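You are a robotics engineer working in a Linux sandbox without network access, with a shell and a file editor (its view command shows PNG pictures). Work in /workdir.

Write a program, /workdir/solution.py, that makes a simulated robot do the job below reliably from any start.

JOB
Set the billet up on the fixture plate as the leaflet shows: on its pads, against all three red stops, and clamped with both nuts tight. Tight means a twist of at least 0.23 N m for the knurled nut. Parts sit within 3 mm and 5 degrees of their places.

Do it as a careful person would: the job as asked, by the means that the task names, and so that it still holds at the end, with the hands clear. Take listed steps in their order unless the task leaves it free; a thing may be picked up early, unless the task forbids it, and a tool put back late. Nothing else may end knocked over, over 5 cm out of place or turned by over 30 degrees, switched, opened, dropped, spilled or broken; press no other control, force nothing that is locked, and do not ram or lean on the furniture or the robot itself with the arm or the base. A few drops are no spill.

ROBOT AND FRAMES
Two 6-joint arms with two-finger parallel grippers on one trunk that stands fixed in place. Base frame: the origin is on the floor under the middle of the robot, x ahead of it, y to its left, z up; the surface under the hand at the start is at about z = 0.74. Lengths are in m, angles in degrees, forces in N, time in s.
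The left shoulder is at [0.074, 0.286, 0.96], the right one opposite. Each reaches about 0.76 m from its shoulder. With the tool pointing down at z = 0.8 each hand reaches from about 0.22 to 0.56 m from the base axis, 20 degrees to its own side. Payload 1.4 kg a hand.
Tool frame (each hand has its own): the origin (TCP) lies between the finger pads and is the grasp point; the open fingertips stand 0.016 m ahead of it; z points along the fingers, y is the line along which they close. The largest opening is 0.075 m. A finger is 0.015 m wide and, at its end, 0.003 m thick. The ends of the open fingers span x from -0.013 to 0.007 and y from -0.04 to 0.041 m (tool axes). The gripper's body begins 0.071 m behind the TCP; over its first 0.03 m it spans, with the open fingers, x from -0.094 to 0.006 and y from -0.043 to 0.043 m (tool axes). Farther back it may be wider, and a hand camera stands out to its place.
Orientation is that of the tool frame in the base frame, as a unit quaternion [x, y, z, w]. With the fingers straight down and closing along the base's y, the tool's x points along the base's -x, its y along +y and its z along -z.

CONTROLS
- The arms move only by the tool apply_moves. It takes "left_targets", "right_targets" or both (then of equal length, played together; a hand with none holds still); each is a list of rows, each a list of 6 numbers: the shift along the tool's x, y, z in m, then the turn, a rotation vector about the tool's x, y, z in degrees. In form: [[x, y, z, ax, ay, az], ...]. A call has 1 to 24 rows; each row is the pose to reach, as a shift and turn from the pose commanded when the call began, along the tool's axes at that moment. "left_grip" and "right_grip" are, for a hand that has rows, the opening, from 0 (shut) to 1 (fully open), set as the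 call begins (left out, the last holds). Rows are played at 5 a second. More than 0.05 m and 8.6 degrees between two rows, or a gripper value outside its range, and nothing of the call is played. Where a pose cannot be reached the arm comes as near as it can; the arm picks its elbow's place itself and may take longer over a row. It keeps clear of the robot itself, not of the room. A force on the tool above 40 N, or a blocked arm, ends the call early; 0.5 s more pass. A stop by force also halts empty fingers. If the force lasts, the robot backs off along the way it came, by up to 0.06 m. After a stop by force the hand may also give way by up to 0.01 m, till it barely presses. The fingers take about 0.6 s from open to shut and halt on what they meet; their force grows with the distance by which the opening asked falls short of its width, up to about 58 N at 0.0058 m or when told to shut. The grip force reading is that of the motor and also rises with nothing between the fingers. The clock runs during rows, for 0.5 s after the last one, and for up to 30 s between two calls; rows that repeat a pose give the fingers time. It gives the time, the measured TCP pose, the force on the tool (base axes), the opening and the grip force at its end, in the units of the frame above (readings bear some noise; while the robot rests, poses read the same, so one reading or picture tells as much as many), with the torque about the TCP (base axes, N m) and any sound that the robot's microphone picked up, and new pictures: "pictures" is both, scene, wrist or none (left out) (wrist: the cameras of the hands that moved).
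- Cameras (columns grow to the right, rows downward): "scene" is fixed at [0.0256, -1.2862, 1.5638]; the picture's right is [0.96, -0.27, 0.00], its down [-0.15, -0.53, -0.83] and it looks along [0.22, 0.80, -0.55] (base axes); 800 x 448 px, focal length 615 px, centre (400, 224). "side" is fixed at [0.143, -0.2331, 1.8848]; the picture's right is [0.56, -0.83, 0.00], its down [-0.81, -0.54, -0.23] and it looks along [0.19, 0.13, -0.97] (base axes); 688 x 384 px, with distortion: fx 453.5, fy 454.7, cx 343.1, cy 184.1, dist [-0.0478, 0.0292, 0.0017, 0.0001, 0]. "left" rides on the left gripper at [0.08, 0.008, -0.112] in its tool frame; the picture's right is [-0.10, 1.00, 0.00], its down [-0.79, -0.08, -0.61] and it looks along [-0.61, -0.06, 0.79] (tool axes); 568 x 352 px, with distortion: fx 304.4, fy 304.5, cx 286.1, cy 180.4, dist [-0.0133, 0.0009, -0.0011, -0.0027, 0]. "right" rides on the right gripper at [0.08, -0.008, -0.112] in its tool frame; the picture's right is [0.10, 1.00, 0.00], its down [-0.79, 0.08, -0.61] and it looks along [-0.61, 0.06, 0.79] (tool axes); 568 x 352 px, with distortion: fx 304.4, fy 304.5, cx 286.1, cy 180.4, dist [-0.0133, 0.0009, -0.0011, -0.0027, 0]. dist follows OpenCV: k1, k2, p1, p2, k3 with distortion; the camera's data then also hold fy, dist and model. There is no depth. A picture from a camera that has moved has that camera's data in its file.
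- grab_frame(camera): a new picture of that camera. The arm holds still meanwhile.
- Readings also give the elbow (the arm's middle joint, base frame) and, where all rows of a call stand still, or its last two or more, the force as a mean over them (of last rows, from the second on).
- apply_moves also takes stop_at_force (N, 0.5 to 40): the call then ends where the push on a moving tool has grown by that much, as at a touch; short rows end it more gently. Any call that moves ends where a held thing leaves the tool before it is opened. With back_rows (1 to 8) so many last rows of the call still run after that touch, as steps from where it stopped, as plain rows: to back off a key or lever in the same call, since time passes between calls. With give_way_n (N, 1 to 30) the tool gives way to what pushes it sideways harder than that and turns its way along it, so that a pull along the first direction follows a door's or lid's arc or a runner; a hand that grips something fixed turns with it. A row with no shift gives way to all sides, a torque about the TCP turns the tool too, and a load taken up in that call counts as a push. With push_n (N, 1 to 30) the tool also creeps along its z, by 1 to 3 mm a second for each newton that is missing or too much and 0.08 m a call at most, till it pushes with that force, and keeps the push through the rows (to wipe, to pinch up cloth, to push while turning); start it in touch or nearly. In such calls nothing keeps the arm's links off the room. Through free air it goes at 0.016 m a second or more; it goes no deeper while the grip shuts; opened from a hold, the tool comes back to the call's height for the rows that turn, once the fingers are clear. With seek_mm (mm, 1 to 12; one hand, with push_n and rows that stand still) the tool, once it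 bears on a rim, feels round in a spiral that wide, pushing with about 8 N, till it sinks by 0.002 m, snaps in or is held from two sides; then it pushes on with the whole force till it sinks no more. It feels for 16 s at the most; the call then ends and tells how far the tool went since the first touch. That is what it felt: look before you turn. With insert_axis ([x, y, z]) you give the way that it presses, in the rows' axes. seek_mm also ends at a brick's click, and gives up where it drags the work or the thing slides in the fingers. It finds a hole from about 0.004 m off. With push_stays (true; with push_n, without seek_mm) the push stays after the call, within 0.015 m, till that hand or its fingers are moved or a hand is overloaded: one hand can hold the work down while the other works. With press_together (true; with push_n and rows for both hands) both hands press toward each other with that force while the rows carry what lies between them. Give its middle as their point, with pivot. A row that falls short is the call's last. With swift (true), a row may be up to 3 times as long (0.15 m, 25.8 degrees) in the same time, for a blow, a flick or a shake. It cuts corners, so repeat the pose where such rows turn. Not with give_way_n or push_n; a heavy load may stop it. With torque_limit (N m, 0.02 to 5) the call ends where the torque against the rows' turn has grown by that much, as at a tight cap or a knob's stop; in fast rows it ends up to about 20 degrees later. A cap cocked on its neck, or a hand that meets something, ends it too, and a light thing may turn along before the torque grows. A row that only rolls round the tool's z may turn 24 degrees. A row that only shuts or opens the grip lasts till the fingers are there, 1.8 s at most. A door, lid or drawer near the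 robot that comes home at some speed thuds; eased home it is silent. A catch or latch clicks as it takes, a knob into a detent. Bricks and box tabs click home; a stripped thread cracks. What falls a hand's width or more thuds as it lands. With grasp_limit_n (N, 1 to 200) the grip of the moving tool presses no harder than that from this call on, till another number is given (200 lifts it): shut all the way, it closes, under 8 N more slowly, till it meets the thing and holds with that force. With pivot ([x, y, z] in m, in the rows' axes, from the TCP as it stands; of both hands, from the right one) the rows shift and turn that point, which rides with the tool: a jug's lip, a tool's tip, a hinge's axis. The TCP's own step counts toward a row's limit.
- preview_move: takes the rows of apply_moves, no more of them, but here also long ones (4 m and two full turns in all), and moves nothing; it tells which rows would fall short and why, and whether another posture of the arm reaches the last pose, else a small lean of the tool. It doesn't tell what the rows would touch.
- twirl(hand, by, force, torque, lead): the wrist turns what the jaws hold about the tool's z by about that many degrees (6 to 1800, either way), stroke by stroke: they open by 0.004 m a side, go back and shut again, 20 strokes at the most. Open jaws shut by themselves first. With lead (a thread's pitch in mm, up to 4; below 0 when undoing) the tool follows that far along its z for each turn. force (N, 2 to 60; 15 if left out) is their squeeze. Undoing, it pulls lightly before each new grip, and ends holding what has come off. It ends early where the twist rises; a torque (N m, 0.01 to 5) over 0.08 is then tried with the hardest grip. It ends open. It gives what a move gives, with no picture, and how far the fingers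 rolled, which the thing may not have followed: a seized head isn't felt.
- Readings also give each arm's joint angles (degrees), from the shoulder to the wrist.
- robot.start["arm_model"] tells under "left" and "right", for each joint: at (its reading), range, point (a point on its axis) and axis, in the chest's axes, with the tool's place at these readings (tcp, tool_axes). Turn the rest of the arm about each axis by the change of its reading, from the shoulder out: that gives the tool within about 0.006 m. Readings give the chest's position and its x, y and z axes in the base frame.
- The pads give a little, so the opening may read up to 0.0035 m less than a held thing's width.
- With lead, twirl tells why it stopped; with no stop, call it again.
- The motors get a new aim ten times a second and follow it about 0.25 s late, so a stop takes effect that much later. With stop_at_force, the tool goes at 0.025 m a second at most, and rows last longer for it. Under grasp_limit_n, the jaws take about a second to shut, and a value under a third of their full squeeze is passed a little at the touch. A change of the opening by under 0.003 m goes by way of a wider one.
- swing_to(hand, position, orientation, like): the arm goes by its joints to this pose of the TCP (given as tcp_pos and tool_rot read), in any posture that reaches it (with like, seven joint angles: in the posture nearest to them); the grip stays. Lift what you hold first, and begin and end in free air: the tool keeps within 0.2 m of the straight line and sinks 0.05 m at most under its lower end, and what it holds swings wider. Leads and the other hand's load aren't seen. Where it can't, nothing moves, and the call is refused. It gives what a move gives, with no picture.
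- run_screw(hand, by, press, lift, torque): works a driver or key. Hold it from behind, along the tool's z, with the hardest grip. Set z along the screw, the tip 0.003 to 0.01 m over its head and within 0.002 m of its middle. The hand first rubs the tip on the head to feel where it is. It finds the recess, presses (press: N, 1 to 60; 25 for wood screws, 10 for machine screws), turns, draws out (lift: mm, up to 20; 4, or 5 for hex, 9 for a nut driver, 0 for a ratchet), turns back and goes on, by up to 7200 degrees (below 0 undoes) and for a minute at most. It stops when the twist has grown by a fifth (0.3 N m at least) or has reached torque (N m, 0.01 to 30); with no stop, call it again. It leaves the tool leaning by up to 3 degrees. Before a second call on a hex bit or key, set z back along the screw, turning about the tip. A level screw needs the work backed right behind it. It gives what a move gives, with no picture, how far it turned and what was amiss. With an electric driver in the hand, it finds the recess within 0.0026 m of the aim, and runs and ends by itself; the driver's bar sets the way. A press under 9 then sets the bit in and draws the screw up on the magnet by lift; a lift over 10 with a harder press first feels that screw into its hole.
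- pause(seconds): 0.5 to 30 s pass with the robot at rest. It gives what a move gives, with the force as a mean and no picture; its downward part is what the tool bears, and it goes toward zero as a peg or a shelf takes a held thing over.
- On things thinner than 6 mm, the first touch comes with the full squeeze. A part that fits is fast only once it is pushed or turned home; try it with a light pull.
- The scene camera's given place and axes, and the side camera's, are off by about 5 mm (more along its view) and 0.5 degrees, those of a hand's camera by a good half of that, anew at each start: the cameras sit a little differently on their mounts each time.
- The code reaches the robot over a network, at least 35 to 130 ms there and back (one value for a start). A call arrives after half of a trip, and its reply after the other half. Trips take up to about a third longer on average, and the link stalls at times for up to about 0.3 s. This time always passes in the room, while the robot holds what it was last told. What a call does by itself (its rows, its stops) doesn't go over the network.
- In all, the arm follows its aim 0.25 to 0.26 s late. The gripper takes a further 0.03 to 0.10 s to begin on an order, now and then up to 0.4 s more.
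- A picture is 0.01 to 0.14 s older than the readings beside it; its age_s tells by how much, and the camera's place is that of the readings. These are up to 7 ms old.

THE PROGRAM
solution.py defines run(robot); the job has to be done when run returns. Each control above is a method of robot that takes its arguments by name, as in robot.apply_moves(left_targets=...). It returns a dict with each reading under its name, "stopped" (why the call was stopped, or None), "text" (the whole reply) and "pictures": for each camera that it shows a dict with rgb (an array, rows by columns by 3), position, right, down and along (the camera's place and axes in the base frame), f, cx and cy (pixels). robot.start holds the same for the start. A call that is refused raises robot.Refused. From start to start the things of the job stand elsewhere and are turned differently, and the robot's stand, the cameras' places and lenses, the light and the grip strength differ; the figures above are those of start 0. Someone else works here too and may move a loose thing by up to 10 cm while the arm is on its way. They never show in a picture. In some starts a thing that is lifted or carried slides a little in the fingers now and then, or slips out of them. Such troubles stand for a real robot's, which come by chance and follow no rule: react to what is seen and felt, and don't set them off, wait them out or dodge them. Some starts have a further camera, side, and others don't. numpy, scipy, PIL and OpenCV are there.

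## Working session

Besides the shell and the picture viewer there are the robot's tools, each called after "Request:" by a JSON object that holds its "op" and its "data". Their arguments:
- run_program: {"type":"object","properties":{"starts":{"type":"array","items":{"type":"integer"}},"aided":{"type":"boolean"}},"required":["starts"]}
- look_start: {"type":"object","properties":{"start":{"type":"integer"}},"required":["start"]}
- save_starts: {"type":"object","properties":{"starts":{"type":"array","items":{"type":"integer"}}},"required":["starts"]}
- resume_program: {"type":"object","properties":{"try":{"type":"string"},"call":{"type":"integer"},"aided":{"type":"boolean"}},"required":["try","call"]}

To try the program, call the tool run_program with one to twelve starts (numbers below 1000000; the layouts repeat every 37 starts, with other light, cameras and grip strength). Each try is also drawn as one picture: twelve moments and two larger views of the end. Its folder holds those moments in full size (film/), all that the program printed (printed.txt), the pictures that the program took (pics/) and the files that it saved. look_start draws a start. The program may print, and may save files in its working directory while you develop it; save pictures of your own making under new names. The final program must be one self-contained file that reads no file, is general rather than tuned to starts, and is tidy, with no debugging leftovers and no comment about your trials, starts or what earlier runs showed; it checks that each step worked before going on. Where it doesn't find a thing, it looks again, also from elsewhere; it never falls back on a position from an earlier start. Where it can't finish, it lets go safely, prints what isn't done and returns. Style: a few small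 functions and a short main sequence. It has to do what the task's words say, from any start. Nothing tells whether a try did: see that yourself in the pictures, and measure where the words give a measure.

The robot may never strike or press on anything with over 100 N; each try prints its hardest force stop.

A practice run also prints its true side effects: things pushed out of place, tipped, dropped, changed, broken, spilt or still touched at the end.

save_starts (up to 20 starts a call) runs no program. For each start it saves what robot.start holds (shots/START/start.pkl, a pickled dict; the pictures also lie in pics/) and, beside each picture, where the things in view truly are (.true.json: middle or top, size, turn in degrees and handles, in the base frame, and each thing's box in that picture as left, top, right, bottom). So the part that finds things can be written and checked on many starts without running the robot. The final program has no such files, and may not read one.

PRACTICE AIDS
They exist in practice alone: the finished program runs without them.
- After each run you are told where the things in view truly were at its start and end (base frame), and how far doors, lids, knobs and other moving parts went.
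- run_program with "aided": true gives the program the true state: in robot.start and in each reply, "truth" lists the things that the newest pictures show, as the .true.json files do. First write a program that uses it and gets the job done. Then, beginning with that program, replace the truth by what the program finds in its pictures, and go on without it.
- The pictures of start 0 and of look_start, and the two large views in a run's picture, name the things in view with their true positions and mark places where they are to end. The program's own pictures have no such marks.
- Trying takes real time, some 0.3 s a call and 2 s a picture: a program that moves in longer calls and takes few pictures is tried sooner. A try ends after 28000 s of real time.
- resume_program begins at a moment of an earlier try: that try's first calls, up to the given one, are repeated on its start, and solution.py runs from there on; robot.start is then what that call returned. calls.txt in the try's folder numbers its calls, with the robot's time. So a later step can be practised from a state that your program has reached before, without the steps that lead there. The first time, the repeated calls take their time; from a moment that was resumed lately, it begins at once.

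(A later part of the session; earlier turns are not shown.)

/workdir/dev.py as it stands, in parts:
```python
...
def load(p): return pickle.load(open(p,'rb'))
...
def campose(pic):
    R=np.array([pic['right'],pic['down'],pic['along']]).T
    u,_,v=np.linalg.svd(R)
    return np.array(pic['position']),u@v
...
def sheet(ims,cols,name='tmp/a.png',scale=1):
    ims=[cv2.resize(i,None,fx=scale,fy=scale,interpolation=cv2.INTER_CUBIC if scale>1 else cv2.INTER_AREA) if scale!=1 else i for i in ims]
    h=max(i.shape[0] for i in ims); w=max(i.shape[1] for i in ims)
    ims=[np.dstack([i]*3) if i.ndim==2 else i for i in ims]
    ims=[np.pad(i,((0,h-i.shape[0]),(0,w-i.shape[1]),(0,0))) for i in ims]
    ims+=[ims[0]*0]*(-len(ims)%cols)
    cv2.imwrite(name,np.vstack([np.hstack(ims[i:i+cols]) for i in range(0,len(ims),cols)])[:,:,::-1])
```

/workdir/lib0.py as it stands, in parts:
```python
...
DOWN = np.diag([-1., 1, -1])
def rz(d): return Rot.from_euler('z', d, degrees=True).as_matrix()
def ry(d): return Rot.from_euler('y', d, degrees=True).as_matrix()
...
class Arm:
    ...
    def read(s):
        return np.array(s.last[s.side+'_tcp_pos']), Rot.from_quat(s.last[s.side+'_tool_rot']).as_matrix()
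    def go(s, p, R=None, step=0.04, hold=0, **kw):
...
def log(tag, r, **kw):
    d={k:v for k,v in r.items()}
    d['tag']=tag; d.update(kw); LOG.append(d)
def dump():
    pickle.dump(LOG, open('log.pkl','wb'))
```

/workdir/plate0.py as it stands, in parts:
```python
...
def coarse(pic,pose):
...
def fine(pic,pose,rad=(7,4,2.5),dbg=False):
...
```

```bash
cd /workdir; cat > kin0.py <<'EOF'
from dev import *
from scipy.optimize import least_squares
def Rx(a): c,s=np.cos(a),np.sin(a); return np.array([[1,0,0],[0,c,-s],[0,s,c]])
def Ry(a): c,s=np.cos(a),np.sin(a); return np.array([[c,0,s],[0,1,0],[-s,0,c]])
def Rz(a): c,s=np.cos(a),np.sin(a); return np.array([[c,-s,0],[s,c,0],[0,0,1]])
G0=np.array([.06,.3,.96,.02,.264,.245,.06,.0706,0,.17,.0435])
def chain(q,sg,G=G0):
    # sg=+1 left, -1 right
    q=np.radians(q)
    R=Rz(-sg*q[0]); p=np.array([G[0],sg*G[1],G[2]]); J=[(p,R[:,2]*-sg)]
    p=p+R@[G[3],0,0]; J.append((p,R[:,1])); R=R@Ry(q[1])
    p=p+R@[0,0,G[4]]; J.append((p,R[:,1])); R=R@Ry(q[2])
    p=p+R@[-G[6],0,G[5]]; J.append((p,R[:,1])); R=R@Ry(q[3])
    p=p+R@[G[8],0,G[7]]; J.append((p,R[:,0]*-sg)); R=R@Rx(-sg*(q[4]-np.pi/2))
    J.append((p,R[:,2]*-sg)); R=R@Rz(-sg*q[5])
    return p+R@[G[10],0,G[9]],R,J
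def six(j): return np.delete(np.array(j,float),2)
if __name__=='__main__':
    D=[]
    for st in (0,37,74):
        for r in load(f'runs/006_start{st}/log.pkl'):
            for s,sg in (('left',1),('right',-1)):
                if r['tag'] in (s,'start'): D.append((sg,six(r[s+'_joint angles']),np.array(r[s+'_tcp_pos']),Rot.from_quat(r[s+'_tool_rot']).as_matrix()))
    def f(G): return np.array([np.r_[chain(q,sg,G)[0]-p,Rot.from_matrix(chain(q,sg,G)[1]@R.T).as_rotvec()*.1] for sg,q,p,R in D])
    s=least_squares(lambda G:f(G).ravel(),G0); print(s.x,f(s.x).std(0)*1000,np.abs(f(s.x)).max(0)*1000)
    L=load('runs/006_start0/log.pkl')
    for r in L[1:3]+L[-2:]:
        s=r['tag']; p,R=campose(r['pictures'][s]); T=Rot.from_quat(r[s+'_tool_rot']).as_matrix()
        print(T.T@(p-r[s+'_tcp_pos']),(T.T@R).T.ravel())
EOF
python3 kin0.py
```

```text
[0.06   0.3    0.9599 0.0202 0.264  0.245  0.06   0.0736 0.0001 0.1665 0.044 ] [0.2171 0.208  0.2189 0.1033 0.1108 0.1065] [0.6082 0.577  0.5612 0.2691 0.2717 0.2785]
[ 0.0796 -0.0077 -0.1116] [ 0.0966  0.9953  0.0002 -0.7882  0.0766 -0.6107 -0.6078  0.0588  0.7919]
[ 0.0796 -0.0079 -0.1112] [ 0.0973  0.9953  0.0012 -0.787   0.0777 -0.612  -0.6092  0.0586  0.7908]
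[ 0.0805  0.0085 -0.1113] [-0.099   0.9951  0.0016 -0.7866 -0.0773 -0.6127 -0.6095 -0.0619  0.7903]
[ 0.0799  0.0083 -0.1113] [-0.0977  0.9952  0.0003 -0.787  -0.0771 -0.6121 -0.6091 -0.06    0.7908]
```

```bash
cd /workdir; sed -i 's/^G0=.*/G0=np.array([.06,.3,.96,.02,.264,.245,.06,.0736,0,.1665,.044])/' kin0.py; cat > fit0.py <<'EOF'
from kin0 import *
def grav(q,sg):
    p,R,J=chain(q,sg)
    ms=[(1,1.5,(J[1][0]+J[2][0])/2),(2,1.0,(J[2][0]+J[3][0])/2),(3,.47,J[3][0]+R[:,2]*.05),(4,.4,J[4][0]+R[:,2]*.03),(5,.7,J[4][0]+R@[.02,0,.08])]
    return np.array([sum(m*np.cross(c-J[i][0],[0,0,-9.8])@J[i][1] for k,m,c in ms if k>=i) for i in range(6)])
for st in (0,37,74):
    C=load(f'tmp/cal{st}.pkl'); L=load(f'runs/006_start{st}/log.pkl')
    D=[]
    for s,j,p,qt,cam,pose,P,uv,f,e in C:
        sg=1 if s=='left' else -1; q=six(j)
        k=[i for i,r in enumerate(L) if r['tag']==s and r[s+'_joint angles']==j][0]
        dq=np.sign(q-six(L[k-1][s+'_joint angles']))
        # refine q to tcp reading
        T=Rot.from_quat(qt).as_matrix()
        D.append((sg,q,cam,pose,grav(q,sg),dq,np.array(p),T))
    def res(v,mode):
        out=[]
        Pp=np.array([v[0],v[1],.76+v[3]]); Pr=Rz(v[2])
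        for sg,q,cam,pose,g,dq,p,T in D:
            w=v[4:28] if sg>0 else v[28:52]
            d=w[:6]+(w[12:18]*g if mode>0 else 0)+(w[18:24]*dq if mode>1 else 0)
            p0,R0,_=chain(q,sg); p1,R1,_=chain(q+d,sg)
            dR=R1@R0.T
            cp=p1+dR@(cam[0]-p0)+R1@w[6:9]/1000; cR=dR@cam[1]@Rot.from_rotvec(w[9:12],degrees=True).as_matrix()
            tp,tR=Pp+Pr@pose[0],Pr@pose[1]
            a=np.array([0,0,.14])
            out.append(np.r_[(cp+cR@a-tp-tR@a)*1000,Rot.from_matrix(cR@tR.T).as_rotvec(degrees=True)*3])
        return np.array(out)
    pri=np.r_[0,0,0,300,np.tile(np.r_[[.1]*6,[.15]*3,[1]*3,[.3]*6,[.3]*6],2)]
    for mode in (0,1,2):
        s=least_squares(lambda v:np.r_[res(v,mode).ravel(),pri*v],np.r_[.37,-.15,0,np.zeros(49)],loss='soft_l1')
        r=res(s.x,mode); print(st,mode,'plate',s.x[:4],'rms',(r.std(0)/[1,1,1,3,3,3]).round(2),'max',(np.abs(r).max(0)/[1,1,1,3,3,3]).round(2))
        for w in (s.x[4:28],s.x[28:]): print('    ',w[:6].round(1),w[6:9].round(1),w[9:12].round(2),w[12:18].round(2),w[18:].round(2))
EOF
time python3 fit0.py
```

```text
0 0 plate [ 0.3687 -0.152  -0.0058 -0.0002] rms [0.93 0.79 0.56 0.19 0.15 0.16] max [2.34 3.05 1.16 0.43 0.37 0.4 ]
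     [ 0.5  1.   0.5 -0.5  1.6 -0.8] [-3.2 -3.4  4.5] [-0.03  0.18  0.32] [-0. -0. -0.  0.  0.  0.] [-0. -0. -0. -0. -0.  0.]
     [ 0.3  0.2  1.2 -0.9  1.4 -1.3] [-0.5 -0.6 -1.2] [-0.14 -0.23 -0.13] [0. 0. 0. 0. 0. 0.] [0. 0. 0. 0. 0. 0.]
0 1 plate [ 0.3688 -0.1528 -0.0088  0.0017] rms [0.68 0.67 0.49 0.15 0.17 0.15] max [1.56 2.5  1.   0.37 0.34 0.43]
     [ 0.6  0.9 -4.1  0.   1.5 -0.9] [-3.1 -3.3  4.3] [-0.01  0.18  0.32] [-0.    0.04  0.74 -0.14 -1.19  0.12] [ 0. -0.  0.  0.  0.  0.]
     [ 0.2 -0.2  0.8 -0.1  1.4 -1.2] [-0.4 -0.6  0.3] [-0.13 -0.24 -0.14] [-0.    0.04 -0.05  0.62 -0.48  1.06] [0. 0. 0. 0. 0. 0.]
0 2 plate [ 0.3685 -0.1515 -0.0041  0.0022] rms [0.57 0.53 0.44 0.15 0.16 0.13] max [2.17 2.31 1.02 0.42 0.38 0.32]
     [ 0.6  0.3 -3.4  0.1  1.6 -0.7] [-2.3 -3.2  4.6] [0.03 0.19 0.34] [-0.    0.07  0.61 -0.03 -0.59  0.24] [-0.11 -0.04  0.03  0.    0.04  0.02]
     [ 0.4  0.   1.2 -0.1  1.4 -1.3] [-0.3 -0.6 -0.3] [-0.15 -0.25 -0.14] [ 0.    0.02 -0.14  0.65 -0.52  0.87] [-0.1   0.05  0.06  0.07  0.    0.01]
37 0 plate [ 0.3679 -0.1525 -0.0058 -0.0001] rms [0.79 0.83 0.6  0.2  0.14 0.17] max [1.71 2.95 1.31 0.47 0.35 0.4 ]
     [ 0.5  1.1  0.5 -0.5  1.5 -1. ] [-4.2  0.5  0.1] [0.11 0.45 0.3 ] [-0.  0. -0. -0. -0. -0.] [-0.  0.  0. -0. -0.  0.]
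     [ 0.3  0.2  1.2 -0.9  1.3 -1.1] [-1.4  2.4  3.2] [-0.11  0.   -0.19] [0. 0. 0. 0. 0. 0.] [0. 0. 0. 0. 0. 0.]
37 1 plate [ 0.3675 -0.1527 -0.007   0.0023] rms [0.55 0.69 0.5  0.15 0.16 0.16] max [1.12 2.23 1.32 0.36 0.42 0.43]
     [ 0.6  0.4 -4.6  0.3  1.5 -1.1] [-3.8  0.4  1. ] [0.14 0.48 0.32] [ 0.    0.07  0.81  0.09 -1.06  0.33] [ 0.  0. -0. -0. -0.  0.]
     [ 0.3 -0.2  1.2 -0.1  1.3 -1. ] [-1.3  2.4  4.3] [-0.11 -0.01 -0.19] [ 0.    0.03 -0.1   0.57 -0.55  0.96] [0. 0. 0. 0. 0. 0.]
37 2 plate [ 0.3675 -0.1517 -0.0032  0.0025] rms [0.48 0.56 0.44 0.15 0.16 0.14] max [1.45 2.02 1.11 0.4  0.36 0.33]
     [ 0.5 -0.  -3.9  0.3  1.5 -0.9] [-3.1  0.5  1. ] [0.19 0.5  0.33] [ 0.    0.1   0.69  0.2  -0.56  0.46] [-0.1  -0.06  0.01  0.01  0.05  0.02]
     [ 0.4  0.   1.6 -0.2  1.3 -1.1] [-1.4  2.4  3.6] [-0.14 -0.02 -0.2 ] [ 0.    0.01 -0.18  0.57 -0.59  0.85] [-0.09  0.04  0.04  0.06  0.01  0.03]
74 0 plate [ 0.3667 -0.1496  0.0053  0.0018] rms [1.2  6.94 1.17 1.11 0.34 0.26] max [ 3.94 37.14  5.64  5.9   1.57  1.12]
     [ 0.3  1.   0.4 -0.1  1.4 -0.2] [-3.5 -1.2  5.1] [-0.18 -0.05  0.02] [-0.  0. -0. -0.  0.  0.] [ 0. -0.  0.  0. -0. -0.]
     [ 0.8  0.2  1.  -0.6  1.3 -1.2] [ 1.   0.8 -2.2] [-0.36  0.03 -0.05] [0. 0. 0. 0. 0. 0.] [0. 0. 0. 0. 0. 0.]
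74 1 plate [ 0.3667 -0.1511 -0.0004  0.0039] rms [1.19 6.87 1.15 1.09 0.36 0.26] max [ 5.06 36.82  5.68  5.86  1.64  1.1 ]
     [ 0.4  1.  -3.1  0.2  1.3 -0.5] [-3.9 -1.3  4.2] [-0.16 -0.07  0.02] [ 0.    0.02  0.56 -0.1  -1.01  0.43] [-0.  0.  0. -0.  0. -0.]
     [ 0.6 -0.3  1.2  0.1  1.3 -1.1] [ 0.9  0.8 -1.2] [-0.38  0.03 -0.05] [-0.    0.04 -0.13  0.55 -0.69  0.99] [0. 0. 0. 0. 0. 0.]
74 2 plate [ 0.3666 -0.1494  0.0056  0.0041] rms [1.09 7.   1.11 1.09 0.35 0.22] max [ 4.95 37.63  5.55  5.86  1.6   0.92]
     [ 0.4  0.2 -2.3  0.5  1.4 -0.2] [-3.2 -1.2  5.5] [-0.09 -0.04  0.04] [-0.    0.06  0.43 -0.03 -0.25  0.57] [-0.1  -0.    0.08  0.    0.08  0.04]
     [ 0.8 -0.1  1.1 -0.   1.3 -1.2] [ 0.8  0.7 -1.9] [-0.37  0.01 -0.05] [-0.    0.02 -0.12  0.48 -0.58  0.57] [-0.09 -0.    0.02  0.05  0.03  0.01]
real	1m3.222s
user	1m20.525s
sys	0m0.137s
```

```bash
cd /workdir; cat >> lib0.py <<'EOF'
from scipy.optimize import least_squares
EOF
sed -n '/^def Rx/,/^def six/p' kin0.py >> lib0.py
cat >> lib0.py <<'EOF'
def ik(p,R,sg,q0):
    def f(q):
        a,b,_=chain(q,sg); return np.r_[a-p,Rot.from_matrix(b@R.T).as_rotvec()*.2]
    return least_squares(f,q0).x
def swing(A,p,R):
    A.last=A.robot.swing_to(hand=A.side,position=[float(x) for x in p],orientation=[float(x) for x in Rot.from_matrix(R).as_quat()])
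    A.p,A.R=np.array(p,float),R
    return A.last
EOF
cat lib0.py > solution.py; cat >> solution.py <<'EOF'
def run(robot):
    R = Arm(robot, 'right')
    L = Arm(robot, 'left')
    log('start', robot.start)
    swing(L,[0.3,0.35,1.0],DOWN)
    r=swing(R,[0.42,-0.12,0.9],rz(25)@DOWN); log('swing',r)
    q0=ik(R.p,R.R,-1,six(r['right_joint angles']))
    seq=np.r_[np.arange(0,1.3,.1),np.arange(1.2,-1.3,-.1),np.arange(-1.2,0.7,.1)]
    for k,a in enumerate(seq):
        q=q0+a*np.array([1,1,-1,1,1,1])
        p,Rm,_=chain(q,-1)
        r=R.go(p,Rm,**({'pictures':'wrist'} if k%2==0 else {})); log('step',r,q=q)
    for k in range(4):
        r=robot.pause(seconds=1); log('pause',r,q=q)
    for amp in (1.0,0.7):
      for rep in range(4):
        q=q0+np.random.default_rng(rep).uniform(-1,1,6)
        rows=[]
        for a in amp*np.array([1,1,-.8,-.8,.65,.65,-.5,-.5,.4,.4,-.3,-.3,.2,.2,-.1,0]):
            p,Rm,_=chain(q+a*np.array([1,1,-1,1,1,1]),-1)
            rows.append(list(np.r_[R.R.T@(p-R.p),Rot.from_matrix(R.R.T@Rm).as_rotvec(degrees=True)]))
        r=R.last=robot.apply_moves(right_targets=rows,pictures='wrist'); R.p,R.R=p,Rm; log('dither',r,q=q)
    swing(R,[0.36,-0.1,0.98],DOWN)
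    for g in (1,0):
        R.go(R.p,grip=g,hold=4)
        swing(L,[0.33,0.07,0.99],rz(-90)@ry(-55)@DOWN) if g else None
        log('geo',robot.grab_frame(camera='left'),R=R.last)
    for yaw in (90,-60):
        R.go(R.p,rz(yaw)@DOWN,grip=0.3,hold=3)
        log('geo',robot.grab_frame(camera='left'),R=R.last)
    dump()
EOF
```

```text
(no output)
```

Request:
{"op": "run_program", "data": {"starts": [0]}}

```text
start 0: the program ran to its end; ended at 100 s after 81 calls; force stops 0; side effects: none; picture: runs/007_start0/film.png
truly, at the start (base frame, m): rest pad middle [0.367, 0.264, 0.748], turned -175.0 degrees; rest pad middle [0.333, 0.157, 0.761], turned -91.0 degrees; rest pad middle [0.302, 0.048, 0.753], turned 120.0 degrees; stop pin middle [0.263, 0.144, 0.762], turned -88.0 degrees; stop pin middle [0.542, 0.089, 0.762], turned 56.0 degrees; stop pin middle [0.62, 0.221, 0.762], turned -27.0 degrees; heel pillar middle [0.483, -0.028, 0.769], turned -129.0 degrees; heel pillar middle [0.214, -0.019, 0.769], turned 44.0 degrees; flat billet middle [0.558, -0.233, 0.755], turned 1.0 degrees; strap clamp middle [0.324, -0.417, 0.746], turned -114.0 degrees; clamp washer middle [0.507, -0.435, 0.76], turned -89.0 degrees; strap clamp middle [0.309, -0.578, 0.746], turned 39.0 degrees; clamp washer middle [0.508, -0.491, 0.76], turned -89.0 degrees; knurled nut middle [0.504, -0.339, 0.75], turned -50.0 degrees; knurled nut middle [0.46, -0.578, 0.75], turned 76.0 degrees; locator rack middle [0.383, 0.156, 0.75], turned -91.0 degrees
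truly, at the end (base frame, m): rest pad middle [0.367, 0.264, 0.748], turned -175.0 degrees; rest pad middle [0.333, 0.157, 0.761], turned -91.0 degrees; rest pad middle [0.302, 0.048, 0.753], turned 120.0 degrees; stop pin middle [0.263, 0.144, 0.762], turned -88.0 degrees; stop pin middle [0.542, 0.089, 0.762], turned 56.0 degrees; stop pin middle [0.62, 0.221, 0.762], turned -27.0 degrees; heel pillar middle [0.483, -0.028, 0.769], turned -129.0 degrees; heel pillar middle [0.214, -0.019, 0.769], turned 44.0 degrees; flat billet middle [0.558, -0.233, 0.755], turned 1.0 degrees; strap clamp middle [0.324, -0.417, 0.746], turned -114.0 degrees; clamp washer middle [0.507, -0.435, 0.76], turned -89.0 degrees; strap clamp middle [0.309, -0.578, 0.746], turned 39.0 degrees; clamp washer middle [0.508, -0.491, 0.76], turned -89.0 degrees; knurled nut middle [0.504, -0.339, 0.75], turned -50.0 degrees; knurled nut middle [0.46, -0.578, 0.75], turned 76.0 degrees; locator rack middle [0.383, 0.156, 0.75], turned -91.0 degrees
```

```bash
cd /workdir; python3 -c "import matplotlib" ; cat > an1.py <<'EOF'
from plate0 import *
from kin0 import *
L=load('runs/007_start0/log.pkl')
def qread(r,s='right',sg=-1):
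    j=six(r[s+'_joint angles']); p=np.array(r[s+'_tcp_pos']); T=Rot.from_quat(r[s+'_tool_rot']).as_matrix()
    def f(q):
        a,b,_=chain(q,sg); return np.r_[(a-p)/.00007,Rot.from_matrix(b@T.T).as_rotvec(degrees=True)/.04,(q-j)/.03]
    return least_squares(f,j).x
pose=None;ref=None
for r in L[1:]:
    if r['tag'] in('geo','swing'): continue
    q=qread(r); s=f"{r['tag']} {r['q'][0]-L[2]['q'][0]:5.2f} err {(q-r['q']).round(2)} F {r['right_contact_force']}"
    if r.get('pictures'):
        pic=r['pictures']['right']; p,R=campose(pic)
        if pose is None:
            sc,a,x,y=coarse(pic,(p,R)); pose=(rz(-a)@(p-[x,y,.76]),rz(-a)@R)
        else: pose=(pose[0]+p-pp,R@Rp.T@pose[1])
        pose=fine(pic,pose,(8,4,2.5))[0]; pp,Rp=p,R
        tp=pose[0]+pose[1]@[0,0,.138]; rp=p+R@[0,0,.138]
        if ref is None: ref=tp-rp
        s+=f" true-read {((tp-rp-ref)*1000).round(2)}"
    elif r['tag']=='step': continue
    print(s)
sheet([r['pictures']['left']['rgb'] for r in L if r['tag']=='geo'],2,scale=1.4)
EOF
python3 an1.py
```

```text
step  0.00 err [ 0.15 -0.26  0.21 -0.14 -0.07 -0.12] F [-2.4, -0.7, -0.2] true-read [0. 0. 0.]
step  0.20 err [ 0.07 -0.44  0.41 -0.35 -0.28 -0.22] F [-1.6, -0.8, -0.7] true-read [-0.02 -0.66 -0.12]
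step  0.40 err [-0.12 -0.62  0.56 -0.52 -0.48 -0.41] F [-1.5, -1.8, -0.2] true-read [ 0.27 -0.71 -0.18]
step  0.60 err [-0.12 -0.52  0.29 -0.26 -0.17 -0.04] F [0.3, -1.1, 0.4] true-read [ 0.71 -1.55 -0.13]
step  0.80 err [-0.19 -0.09 -0.22  0.37 -0.2  -0.12] F [-5.3, -2.5, -1.0] true-read [ 0.62 -0.11  0.61]
step  1.00 err [-0.1  -0.19 -0.17  0.25 -0.47 -0.09] F [-0.9, -1.4, -1.2] true-read [ 0.92 -1.55 -0.11]
step  1.20 err [-0.14 -0.24 -0.22  0.23 -0.4  -0.17] F [-1.2, -1.1, 0.2] true-read [ 0.93 -1.4  -0.11]
step  1.10 err [-0.08 -0.12 -0.29  0.26 -0.31 -0.08] F [-1.9, 0.1, -0.3] true-read [ 0.57 -1.16  0.1 ]
step  0.90 err [-0.01  0.08 -0.08  0.06 -0.1   0.11] F [0.8, 1.3, 0.6] true-read [ 0.22 -0.79 -0.29]
step  0.70 err [ 0.17  0.27 -0.3   0.35  0.11  0.26] F [-1.7, -0.3, -0.1] true-read [ 0.35 -0.13 -0.22]
step  0.50 err [ 0.22  0.47 -0.68  0.58  0.1   0.28] F [0.5, 0.3, 0.3] true-read [-0.19  0.07  0.  ]
step  0.30 err [ 0.14  0.65 -0.67  0.58  0.12  0.24] F [1.7, 0.7, 0.2] true-read [-0.67  0.08 -0.21]
step  0.10 err [ 0.28  0.82 -0.87  0.81  0.3   0.36] F [1.0, 0.2, 0.1] true-read [-0.12  0.09 -0.31]
step -0.10 err [0.29 0.22 0.19 0.05 0.29 0.48] F [2.1, 1.2, 0.6] true-read [-0.51  0.   -0.15]
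step -0.30 err [ 0.31  0.44 -0.01  0.26  0.47  0.49] F [-1.0, -0.3, 0.4] true-read [-0.14  0.07 -0.46]
step -0.50 err [ 0.2   0.6  -0.2   0.29  0.21  0.49] F [1.0, 1.3, 0.7] true-read [-0.37 -0.05 -0.22]
step -0.70 err [ 0.11  0.36  0.   -0.06  0.21 -0.03] F [2.8, 1.1, 1.0] true-read [-0.66 -0.14 -0.47]
step -0.90 err [ 0.28  0.55 -0.18  0.15  0.41  0.09] F [0.1, -0.2, -0.8] true-read [-0.34  0.03 -0.43]
step -1.10 err [ 0.12  0.73 -0.4   0.37  0.1   0.01] F [3.4, 2.3, -0.1] true-read [-0.77  0.18 -0.73]
step -1.20 err [ 0.22  0.83 -0.5   0.47  0.2   0.11] F [0.0, 0.6, 0.3] true-read [-0.81  0.14 -0.54]
step -1.00 err [ 0.1   0.54 -0.3   0.28  0.   -0.06] F [1.5, 1.0, -0.4] true-read [-0.26 -0.16 -0.69]
step -0.80 err [ 0.08  0.34  0.02  0.01  0.08 -0.17] F [1.3, 0.8, -0.2] true-read [-0.17 -1.15 -0.32]
step -0.60 err [-0.12  0.17  0.19 -0.16 -0.12 -0.37] F [0.5, 0.4, -0.5] true-read [ 0.04 -1.27 -0.34]
step -0.40 err [-0.15  0.03 -0.31  0.36 -0.12 -0.48] F [0.0, -1.0, 0.7] true-read [ 0.55 -1.49 -0.19]
step -0.20 err [-0.22 -0.17 -0.11  0.15 -0.3  -0.51] F [0.0, -0.5, 0.3] true-read [ 0.19 -1.83  0.05]
step  0.00 err [-0.34 -0.35  0.07 -0.07 -0.38 -0.13] F [-0.8, -0.4, 0.7] true-read [ 0.37 -1.67 -0.09]
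step  0.20 err [-0.32 -0.45  0.21 -0.2  -0.39 -0.12] F [-1.7, -0.7, 0.8] true-read [ 0.44 -1.55 -0.26]
step  0.40 err [-0.1  -0.17 -0.09  0.05 -0.09  0.09] F [-1.8, -1.1, -0.1] true-read [ 0.95 -1.45 -0.07]
step  0.60 err [-0.17 -0.45  0.1  -0.25 -0.29 -0.  ] F [4.8, 2.2, 0.2] true-read [ 0.54 -1.73 -0.5 ]
pause  0.60 err [-0.15 -0.38  0.06 -0.17 -0.29 -0.05] F [0.3, -0.9, 0.2]
pause  0.60 err [-0.13 -0.37  0.07 -0.17 -0.28 -0.04] F [1.4, -0.1, 0.2]
pause  0.60 err [-0.13 -0.37  0.07 -0.17 -0.28 -0.04] F [-0.5, -0.1, -0.4]
pause  0.60 err [-0.13 -0.38  0.08 -0.16 -0.28 -0.04] F [0.0, -0.5, 0.3]
dither  0.27 err [ 0.02  0.14  0.03  0.11 -0.05  0.07] F [-1.7, 0.4, -0.5] true-read [ 0.06 -0.81 -0.34]
dither  0.02 err [ 0.22  0.35 -0.27  0.08  0.08  0.17] F [3.8, 1.2, 0.6] true-read [ 0.49 -1.43 -0.17]
dither -0.48 err [-0.01  0.06 -0.12  0.16 -0.09  0.04] F [-0.9, 0.2, -1.0] true-read [ 0.36 -0.96 -0.22]
dither -0.83 err [ 0.02 -0.06  0.08  0.12  0.11 -0.07] F [-1.2, -0.9, 0.3] true-read [ 0.13 -0.88 -0.15]
dither  0.27 err [-0.05  0.12 -0.1   0.13 -0.16 -0.12] F [1.1, -0.1, 0.0] true-read [-0.61 -0.3   0.11]
dither  0.02 err [-0.05  0.37 -0.41  0.33 -0.21 -0.17] F [-0.1, 0.1, 0.4] true-read [ 0.29 -0.3  -0.21]
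dither -0.48 err [-0.02  0.08 -0.4   0.3  -0.18 -0.11] F [-0.7, -0.5, -0.4] true-read [ 0.45 -1.46 -0.25]
dither -0.83 err [ 0.09  0.34 -0.29  0.34 -0.    0.13] F [-0.3, -0.8, -0.9] true-read [ 0.65 -1.41 -0.43]Traceback (most recent call last):
  File "<string>", line 1, in <module>
    import matplotlib
ModuleNotFoundError: No module named 'matplotlib'
```

View /workdir/tmp/a.png

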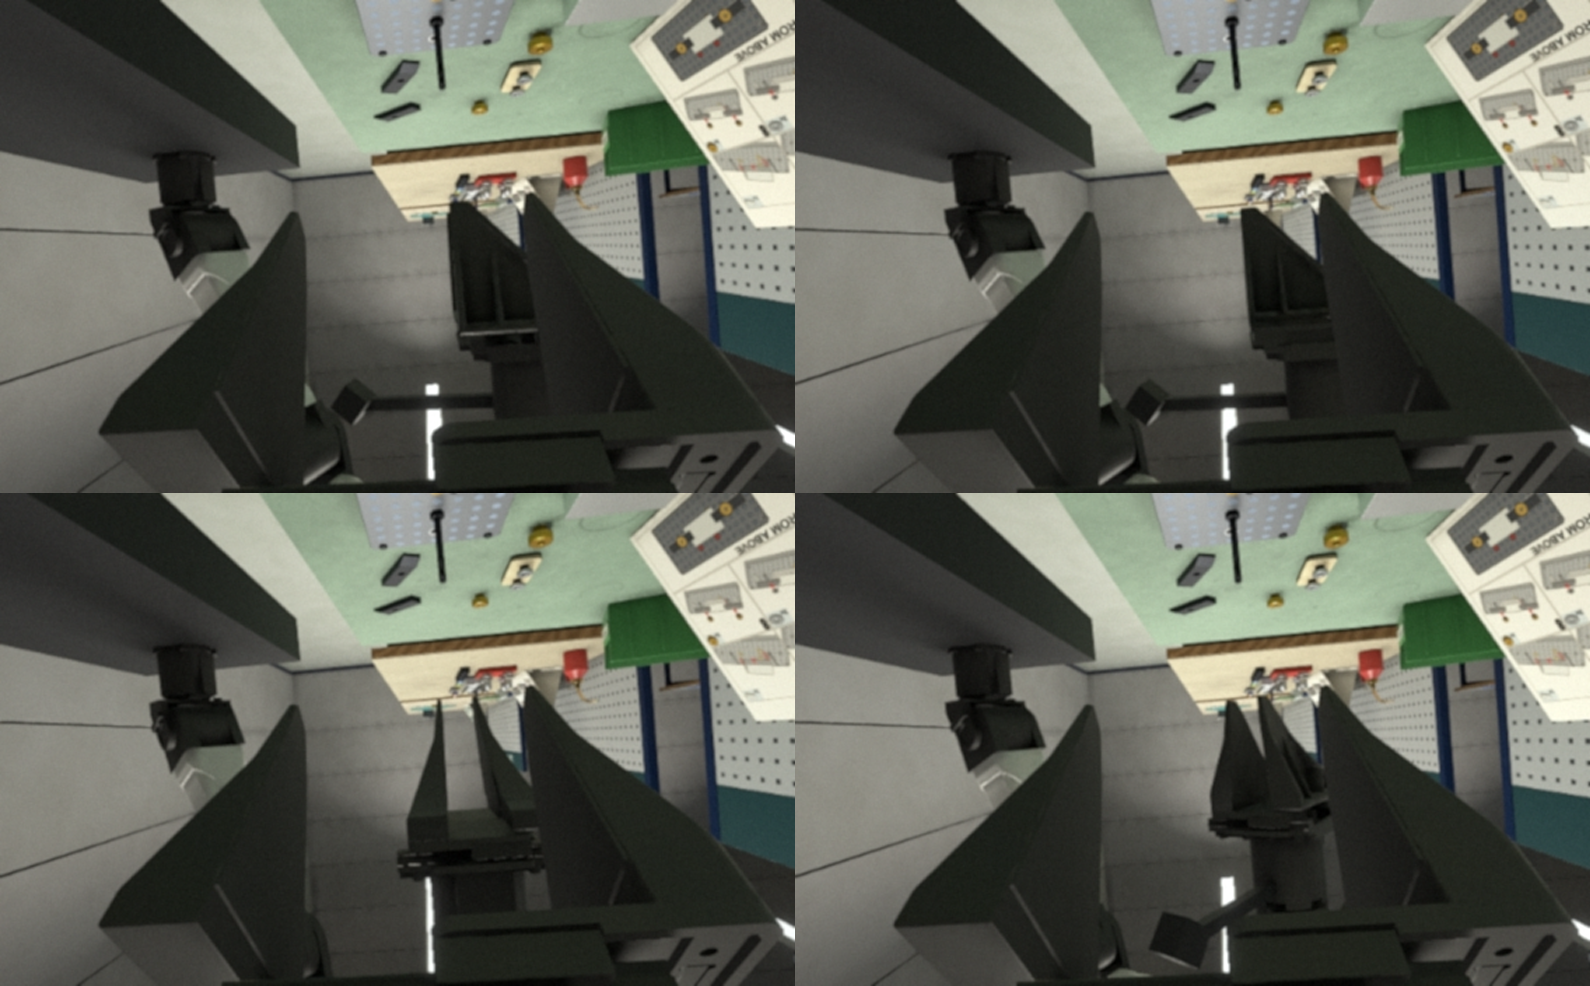

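```bash
cd /workdir; cat > an2.py <<'EOF'
from plate0 import *
out={}
for i in range(37):
    s=load(f'shots/{i}/start.pkl')
    b=max(coarse(s['pictures'][c],campose(s['pictures'][c])) for c in ('scene','side'))
    T=json.load(open(f'shots/{i}/pics/000_scene.true.json'))['things']
    c=np.array(b[2:]); st=[c+rz(b[1])[:2,:2]@p for p in STUDS+HEELS]
    bl=[t for t in T if t['name']=='flat billet'][0]
    info=''
    for sg in (1,-1):
        d=np.array(bl['centre'][:2])-[.06,.3*sg]
        info+=f" {np.linalg.norm(d):.2f}/{(bl['yaw']-np.degrees(np.arctan2(d[1],d[0]))+90)%180-90:.0f}"
    print(i,round(b[0]),b[1],c.round(3),'L',[round(float(np.linalg.norm(p-[.06,.3])),2) for p in st],'R',[round(float(np.linalg.norm(p-[.06,-.3])),2) for p in st],'billet',info)
    out[i]=(*c,b[1])
pickle.dump(out,open('tmp/plates.pkl','wb'))
EOF
python3 an2.py
```

```text
0 45 0 [ 0.366 -0.166] L [0.49, 0.63, 0.46, 0.66] R [0.37, 0.31, 0.4, 0.31] billet  0.73/48 0.50/-7
1 50 0 [ 0.37  -0.142] L [0.48, 0.61, 0.45, 0.64] R [0.39, 0.32, 0.42, 0.31] billet  0.61/-26 0.53/-89
2 50 0 [ 0.458 -0.044] L [0.48, 0.58, 0.46, 0.61] R [0.52, 0.44, 0.55, 0.42] billet  0.71/-29 0.56/-84
3 43 0 [ 0.368 -0.086] L [0.43, 0.56, 0.41, 0.59] R [0.43, 0.34, 0.45, 0.32] billet  0.65/-67 0.52/53
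4 49 0 [ 0.372 -0.022] L [0.39, 0.51, 0.37, 0.54] R [0.47, 0.37, 0.51, 0.35] billet  0.61/-11 0.54/-73
5 49 0 [ 0.424 -0.054] L [0.46, 0.57, 0.43, 0.6] R [0.49, 0.4, 0.52, 0.39] billet  0.70/20 0.54/-37
6 51 0 [ 0.322 -0.048] L [0.37, 0.5, 0.35, 0.54] R [0.42, 0.31, 0.46, 0.29] billet  0.46/12 0.58/-57
7 48 0 [ 0.326 -0.148] L [0.45, 0.59, 0.42, 0.63] R [0.35, 0.28, 0.38, 0.27] billet  0.67/-61 0.41/57
8 47 0 [ 0.416 -0.044] L [0.44, 0.55, 0.42, 0.58] R [0.49, 0.4, 0.52, 0.38] billet  0.59/-0 0.59/-61
9 49 0 [ 0.414 -0.06 ] L [0.45, 0.56, 0.43, 0.6] R [0.48, 0.39, 0.5, 0.37] billet  0.64/74 0.61/17
10 42 0 [ 0.43 -0.01] L [0.44, 0.54, 0.42, 0.57] R [0.52, 0.43, 0.55, 0.41] billet  0.72/30 0.57/-24
11 44 0 [0.43  0.014] L [0.42, 0.52, 0.41, 0.55] R [0.54, 0.44, 0.57, 0.42] billet  0.64/66 0.61/9
12 45 0 [0.434 0.018] L [0.43, 0.52, 0.41, 0.55] R [0.55, 0.44, 0.58, 0.42] billet  0.62/-87 0.65/37
13 44 0 [0.368 0.   ] L [0.38, 0.49, 0.36, 0.52] R [0.49, 0.38, 0.52, 0.36] billet  0.55/87 0.56/21
14 49 0 [ 0.37  -0.128] L [0.47, 0.6, 0.44, 0.63] R [0.4, 0.32, 0.43, 0.31] billet  0.73/-53 0.43/72
15 50 0 [ 0.372 -0.104] L [0.45, 0.58, 0.42, 0.61] R [0.42, 0.33, 0.44, 0.32] billet  0.60/-17 0.51/-81
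16 44 0 [ 0.366 -0.098] L [0.44, 0.57, 0.41, 0.6] R [0.42, 0.33, 0.44, 0.32] billet  0.74/-43 0.47/83
17 48 0 [ 0.41  -0.104] L [0.48, 0.6, 0.45, 0.63] R [0.45, 0.37, 0.47, 0.36] billet  0.72/1 0.56/-54
18 46 0 [ 0.364 -0.006] L [0.38, 0.49, 0.36, 0.52] R [0.48, 0.37, 0.51, 0.35] billet  0.64/-77 0.53/41
19 50 0 [ 0.37  -0.102] L [0.45, 0.57, 0.42, 0.61] R [0.42, 0.33, 0.44, 0.32] billet  0.62/68 0.53/6
20 43 0 [ 0.424 -0.062] L [0.46, 0.57, 0.44, 0.6] R [0.48, 0.4, 0.51, 0.38] billet  0.71/32 0.52/-24
21 22 0 [ 0.372 -0.05 ] L [0.41, 0.53, 0.39, 0.56] R [0.45, 0.36, 0.48, 0.34] billet  0.66/87 0.50/26
22 49 0 [ 0.412 -0.048] L [0.44, 0.55, 0.42, 0.59] R [0.48, 0.39, 0.51, 0.38] billet  0.62/-8 0.62/-66
23 41 0 [ 0.522 -0.106] L [0.57, 0.67, 0.54, 0.7] R [0.54, 0.48, 0.56, 0.47] billet  0.70/-21 0.63/-74
24 50 0 [0.418 0.002] L [0.42, 0.52, 0.4, 0.55] R [0.52, 0.42, 0.55, 0.4] billet  0.59/2 0.65/-56
25 33 0 [0.424 0.006] L [0.42, 0.52, 0.4, 0.55] R [0.53, 0.43, 0.56, 0.41] billet  0.57/5 0.60/-56
26 49 0 [ 0.414 -0.116] L [0.49, 0.61, 0.46, 0.64] R [0.44, 0.37, 0.47, 0.36] billet  0.70/-26 0.55/-81
27 45 0 [ 0.476 -0.106] L [0.53, 0.64, 0.5, 0.67] R [0.5, 0.43, 0.52, 0.42] billet  0.71/-21 0.58/-75
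28 48 0 [ 0.522 -0.04 ] L [0.53, 0.62, 0.51, 0.65] R [0.57, 0.5, 0.6, 0.48] billet  0.70/-74 0.67/54
29 33 0 [ 0.474 -0.044] L [0.49, 0.59, 0.47, 0.62] R [0.53, 0.45, 0.56, 0.44] billet  0.69/39 0.57/-17
30 41 0 [ 0.378 -0.006] L [0.39, 0.5, 0.37, 0.53] R [0.49, 0.38, 0.52, 0.36] billet  0.51/15 0.62/-48
31 47 0 [ 0.526 -0.052] L [0.54, 0.64, 0.52, 0.66] R [0.57, 0.5, 0.59, 0.48] billet  0.75/23 0.65/-27
32 50 0 [ 0.358 -0.15 ] L [0.48, 0.61, 0.44, 0.64] R [0.38, 0.31, 0.4, 0.3] billet  0.63/-59 0.49/58
33 42 0 [ 0.424 -0.004] L [0.43, 0.53, 0.41, 0.56] R [0.52, 0.42, 0.55, 0.4] billet  0.62/57 0.56/-4
34 48 0 [0.376 0.014] L [0.38, 0.48, 0.36, 0.51] R [0.51, 0.39, 0.54, 0.37] billet  0.53/0 0.55/-67
35 49 0 [0.418 0.004] L [0.42, 0.52, 0.4, 0.55] R [0.52, 0.42, 0.55, 0.4] billet  0.57/-62 0.63/58
36 51 0 [ 0.408 -0.09 ] L [0.47, 0.58, 0.44, 0.62] R [0.45, 0.37, 0.48, 0.36] billet  0.57/35 0.65/-23
```

```bash
cd /workdir; mkdir -p src; cat > src/a_geom.py <<'EOF'
import itertools

import cv2
import numpy as np
from scipy.optimize import least_squares
from scipy.spatial.transform import Rotation

# ---------------------------------------------------------------- geometry

UP = np.array([0.0, 0.0, 1.0])


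def turn(axis, degrees):
    """Rotation matrix about the x, y or z axis."""
    c, s = np.cos(np.radians(degrees)), np.sin(np.radians(degrees))
    i, j = {"x": (1, 2), "y": (2, 0), "z": (0, 1)}[axis]
    m = np.eye(3)
    m[i, i], m[i, j], m[j, i], m[j, j] = c, -s, s, c
    return m


def pose(position=(0, 0, 0), rotation=np.eye(3)):
    m = np.eye(4)
    m[:3, :3], m[:3, 3] = rotation, position
    return m


def twist(v):
    """Pose from a shift (m) and a rotation vector (degrees)."""
    return pose(v[:3], cv2.Rodrigues(np.radians(v[3:6]))[0])


def untwist(m):
    return np.r_[m[:3, 3], Rotation.from_matrix(m[:3, :3]).as_rotvec(degrees=True)]


def inv(m):
    return pose(-m[:3, :3].T @ m[:3, 3], m[:3, :3].T)


def apply(m, points):
    return np.asarray(points, float) @ m[:3, :3].T + m[:3, 3]


def raised(m, height):
    return pose(UP * height) @ m


def heading(v):
    return np.degrees(np.arctan2(v[1], v[0]))


def wrap(degrees):
    return (degrees + 180) % 360 - 180


def pointing(yaw, pitch=0.0, roll=0.0):
    """Tool axes: fingers down, the camera facing `yaw`, the fingertips swung ahead by `pitch`."""
    return turn("z", yaw) @ turn("x", roll) @ turn("y", 180 - pitch)


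# ---------------------------------------------------------------- arm kinematics

UPPER_ARM, FOREARM, ELBOW_BEND = 0.264, np.hypot(0.245, 0.06), np.degrees(np.arctan2(0.06, 0.245))
WRIST, HAND = 0.0736, np.array([0.044, 0.0, 0.1665])
JOINT_LOW = np.array([-140, -80, 6, -85, -85, -114])
JOINT_HIGH = np.array([140, 115, 165, 86, 85, 114])


def forward(base, q):
    """Tool pose at the joint angles q."""
    slope = np.radians([q[1], q[1] + q[2] - ELBOW_BEND, q[1] + q[2] + q[3]])
    links = np.array([UPPER_ARM, FOREARM, WRIST])
    wrist = base + turn("z", q[0]) @ [0.02 + links @ np.sin(slope), 0, links @ np.cos(slope)]
    axes = turn("z", q[0]) @ turn("y", q[1] + q[2] + q[3]) @ turn("x", q[4]) @ turn("z", q[5])
    return pose(wrist + axes @ HAND, axes)


def inverse(base, tool):
    """Joint angles for a tool pose; the elbow's angle falls under its range when out of reach."""
    wrist = tool[:3, 3] - tool[:3, :3] @ HAND - base
    swing = heading(wrist)
    axes = turn("z", -swing) @ tool[:3, :3]
    slope = np.arctan2(axes[0, 2], axes[2, 2]) % (2 * np.pi)
    out = np.hypot(*wrist[:2]) - 0.02 - WRIST * np.sin(slope)
    up = wrist[2] - WRIST * np.cos(slope)
    cosine = (out**2 + up**2 - UPPER_ARM**2 - FOREARM**2) / (2 * UPPER_ARM * FOREARM)
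    bend = np.arccos(np.clip(cosine, -1, 1))
    lift = np.degrees(np.arctan2(out, up) - np.arctan2(FOREARM * np.sin(bend), UPPER_ARM + FOREARM * np.cos(bend)))
    elbow = np.degrees(bend) + ELBOW_BEND - 1000 * max(cosine - 1, 0)
    return np.array([swing, lift, elbow, np.degrees(slope) - lift - elbow,
                     -np.degrees(np.arcsin(axes[1, 2])), heading(axes[1, 1::-1])])
EOF
cat > t1.py <<'EOF'
exec(open('src/a_geom.py').read())
from dev import load
L=load('runs/006_start0/log.pkl')
for r in L[1:3]+L[-2:]:
    s=r['tag']; sg=1 if s=='left' else -1
    T=pose(r[s+'_tcp_pos'],Rotation.from_quat(r[s+'_tool_rot']).as_matrix())
    b=np.array([.06,.3*sg,.96]); q=inverse(b,T)
    print(q,r[s+'_joint angles'],untwist(inv(T)@forward(b,q)))
print(pointing(0,20))
EOF
python3 t1.py
```

```text
[  6.76   -25.1499 143.7758  38.559  -17.2437 -18.0371] [6.8, -25.1, 0.0, 143.7, 38.7, 72.8, -18.0] [0. 0. 0. 0. 0. 0.]
[ 36.0472  10.9175 104.254   61.0232   8.8804 -34.7222] [36.1, 10.9, 0.0, 104.2, 61.0, 98.9, -34.7] [-0.  0.  0. -0.  0.  0.]
[-41.8718   4.5318 112.5513  37.8824  13.694   37.8017] [41.9, 4.6, 0.0, 112.5, 38.0, 76.2, -37.9] [ 0.  0.  0. -0. -0. -0.]
[-60.0536  42.1784  63.7338  61.238   -3.469  -24.5075] [60.0, 42.2, 0.0, 63.6, 61.3, 93.5, 24.5] [-0. -0.  0.  0. -0.  0.]
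[[-0.9397  0.      0.342 ]
 [ 0.      1.      0.    ]
 [-0.342   0.     -0.9397]]
```

```bash
cd /workdir; cat > src/x_basic.py <<'EOF'
import pickle
np.set_printoptions(precision=4, suppress=True, linewidth=200)
LOG=[]
def log(tag, r=None, **kw):
    d=dict(r or {}); d['tag']=tag; d.update(kw); LOG.append(d)
def dump(): pickle.dump(LOG, open('log.pkl','wb'))
class RawArm:
    def __init__(s, robot, side):
        s.robot,s.side=robot,side; s.base=np.array([.06,.3 if side=='left' else -.3,.96]); s.note(robot.start); s.aim=s.read
    def note(s,r):
        s.reply=r; s.read=pose(r[s.side+'_tcp_pos'],Rotation.from_quat(r[s.side+'_tool_rot']).as_matrix()); s.q=inverse(s.base,s.read); return r
    def ok(s,T):
        q=inverse(s.base,T); return np.all(q>JOINT_LOW)&np.all(q<JOINT_HIGH)
    def play(s,poses,grip=None,**kw):
        for i in range(0,len(poses),20):
            rows=[untwist(inv(s.aim)@p).tolist() for p in poses[i:i+20]]
            o=dict(kw) if i+20>=len(poses) else {}
            if grip is not None: o[s.side+'_grip']=grip
            r=s.note(s.robot.apply_moves(**{s.side+'_targets':rows},**o)); s.aim=poses[i:i+20][-1]
            if r['stopped'] or 'out of reach' in r['text']:
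                s.aim=s.read; s.short=True; break
        return r
    def go(s,T,hold=0,**kw):
        a,b=inverse(s.base,s.aim),inverse(s.base,T); z=min(s.aim[2,3],T[2,3])
        for n in range(1,80):
            ps=[forward(s.base,a+(b-a)*k/n) for k in range(n+1)]
            ps=[raised(p,z-p[2,3]) if p[2,3]<z and s.ok(raised(p,z-p[2,3])) else p for p in ps]
            d=np.array([untwist(inv(p)@q) for p,q in zip(ps,ps[1:])])
            if np.linalg.norm(d[:,:3],axis=1).max()<.045 and np.linalg.norm(d[:,3:],axis=1).max()<8: break
        return s.play(ps[1:]+[T]*hold,**kw)
    def line(s,T,n,hold=0,**kw):
        d=untwist(inv(s.aim)@T)
        return s.play([s.aim@twist(d*(k+1)/n) for k in range(n)]+[T]*hold,**kw)
EOF
python3 - <<'EOF'
import pickle,json
P=pickle.load(open('/workdir/tmp/plates.pkl','rb'))
d={}
for i in range(37):
    T=json.load(open(f'/workdir/shots/{i}/pics/000_scene.true.json'))['things']
    b=[t for t in T if t['name']=='flat billet'][0]['centre']
    d[(b[0],b[1])]=(round(float(P[i][0]),3),round(float(P[i][1]),3))
open('/workdir/src/x_basic.py','a').write(f"PLATES={d}\ndef plate_hint(robot):\n    b=[t for t in robot.start['truth'] if t['name']=='flat billet'][0]['centre']\n    return np.array(PLATES[(b[0],b[1])])\n")
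EOF
cat src/a_geom.py src/x_basic.py > solution.py; cat >> solution.py <<'EOF'
def run(robot):
    arms=[RawArm(robot,s) for s in ('right','left')]
    c=plate_hint(robot); rng=np.random.default_rng(2)
    park=lambda A: A.go(pose([.25,A.base[1]*1.4,1.0],pointing(0,10)))
    for A in arms: park(A)
    log('start',robot.start)
    for A in arms:
        n=0
        while n<36:
            az=heading(np.r_[c,0]-A.base)
            R=pointing(az+rng.uniform(-100,100),rng.uniform(-35,45),rng.uniform(-15,15))
            cam=R@[-0.08,0,0.112]; look=R@[-0.35,0,0.93]
            camz=rng.uniform(.93,1.12)
            aim=np.r_[c+rng.uniform(-1,1,2)*[.04,.08],.76]
            p=aim-look*(camz-.76)/-look[2]+cam
            T=pose(p,R)
            if not A.ok(T) or p[2]<.89 or p[0]<.24 or p[0]>c[0]+.17 or apply(T,[.08,0,-.112])[0]<.18 or look[2]>-.55 or apply(T,[-.094,0,-.071])[2]<.88 or apply(T,[-.094,0,-.071])[0]>c[0]+.25: continue
            A.short=False
            r=A.go(T,hold=1,pictures='wrist'); log(A.side,r,aim=T,short=A.short); n+=1
        park(A)
    dump()
EOF
```

```text
(no output)
```

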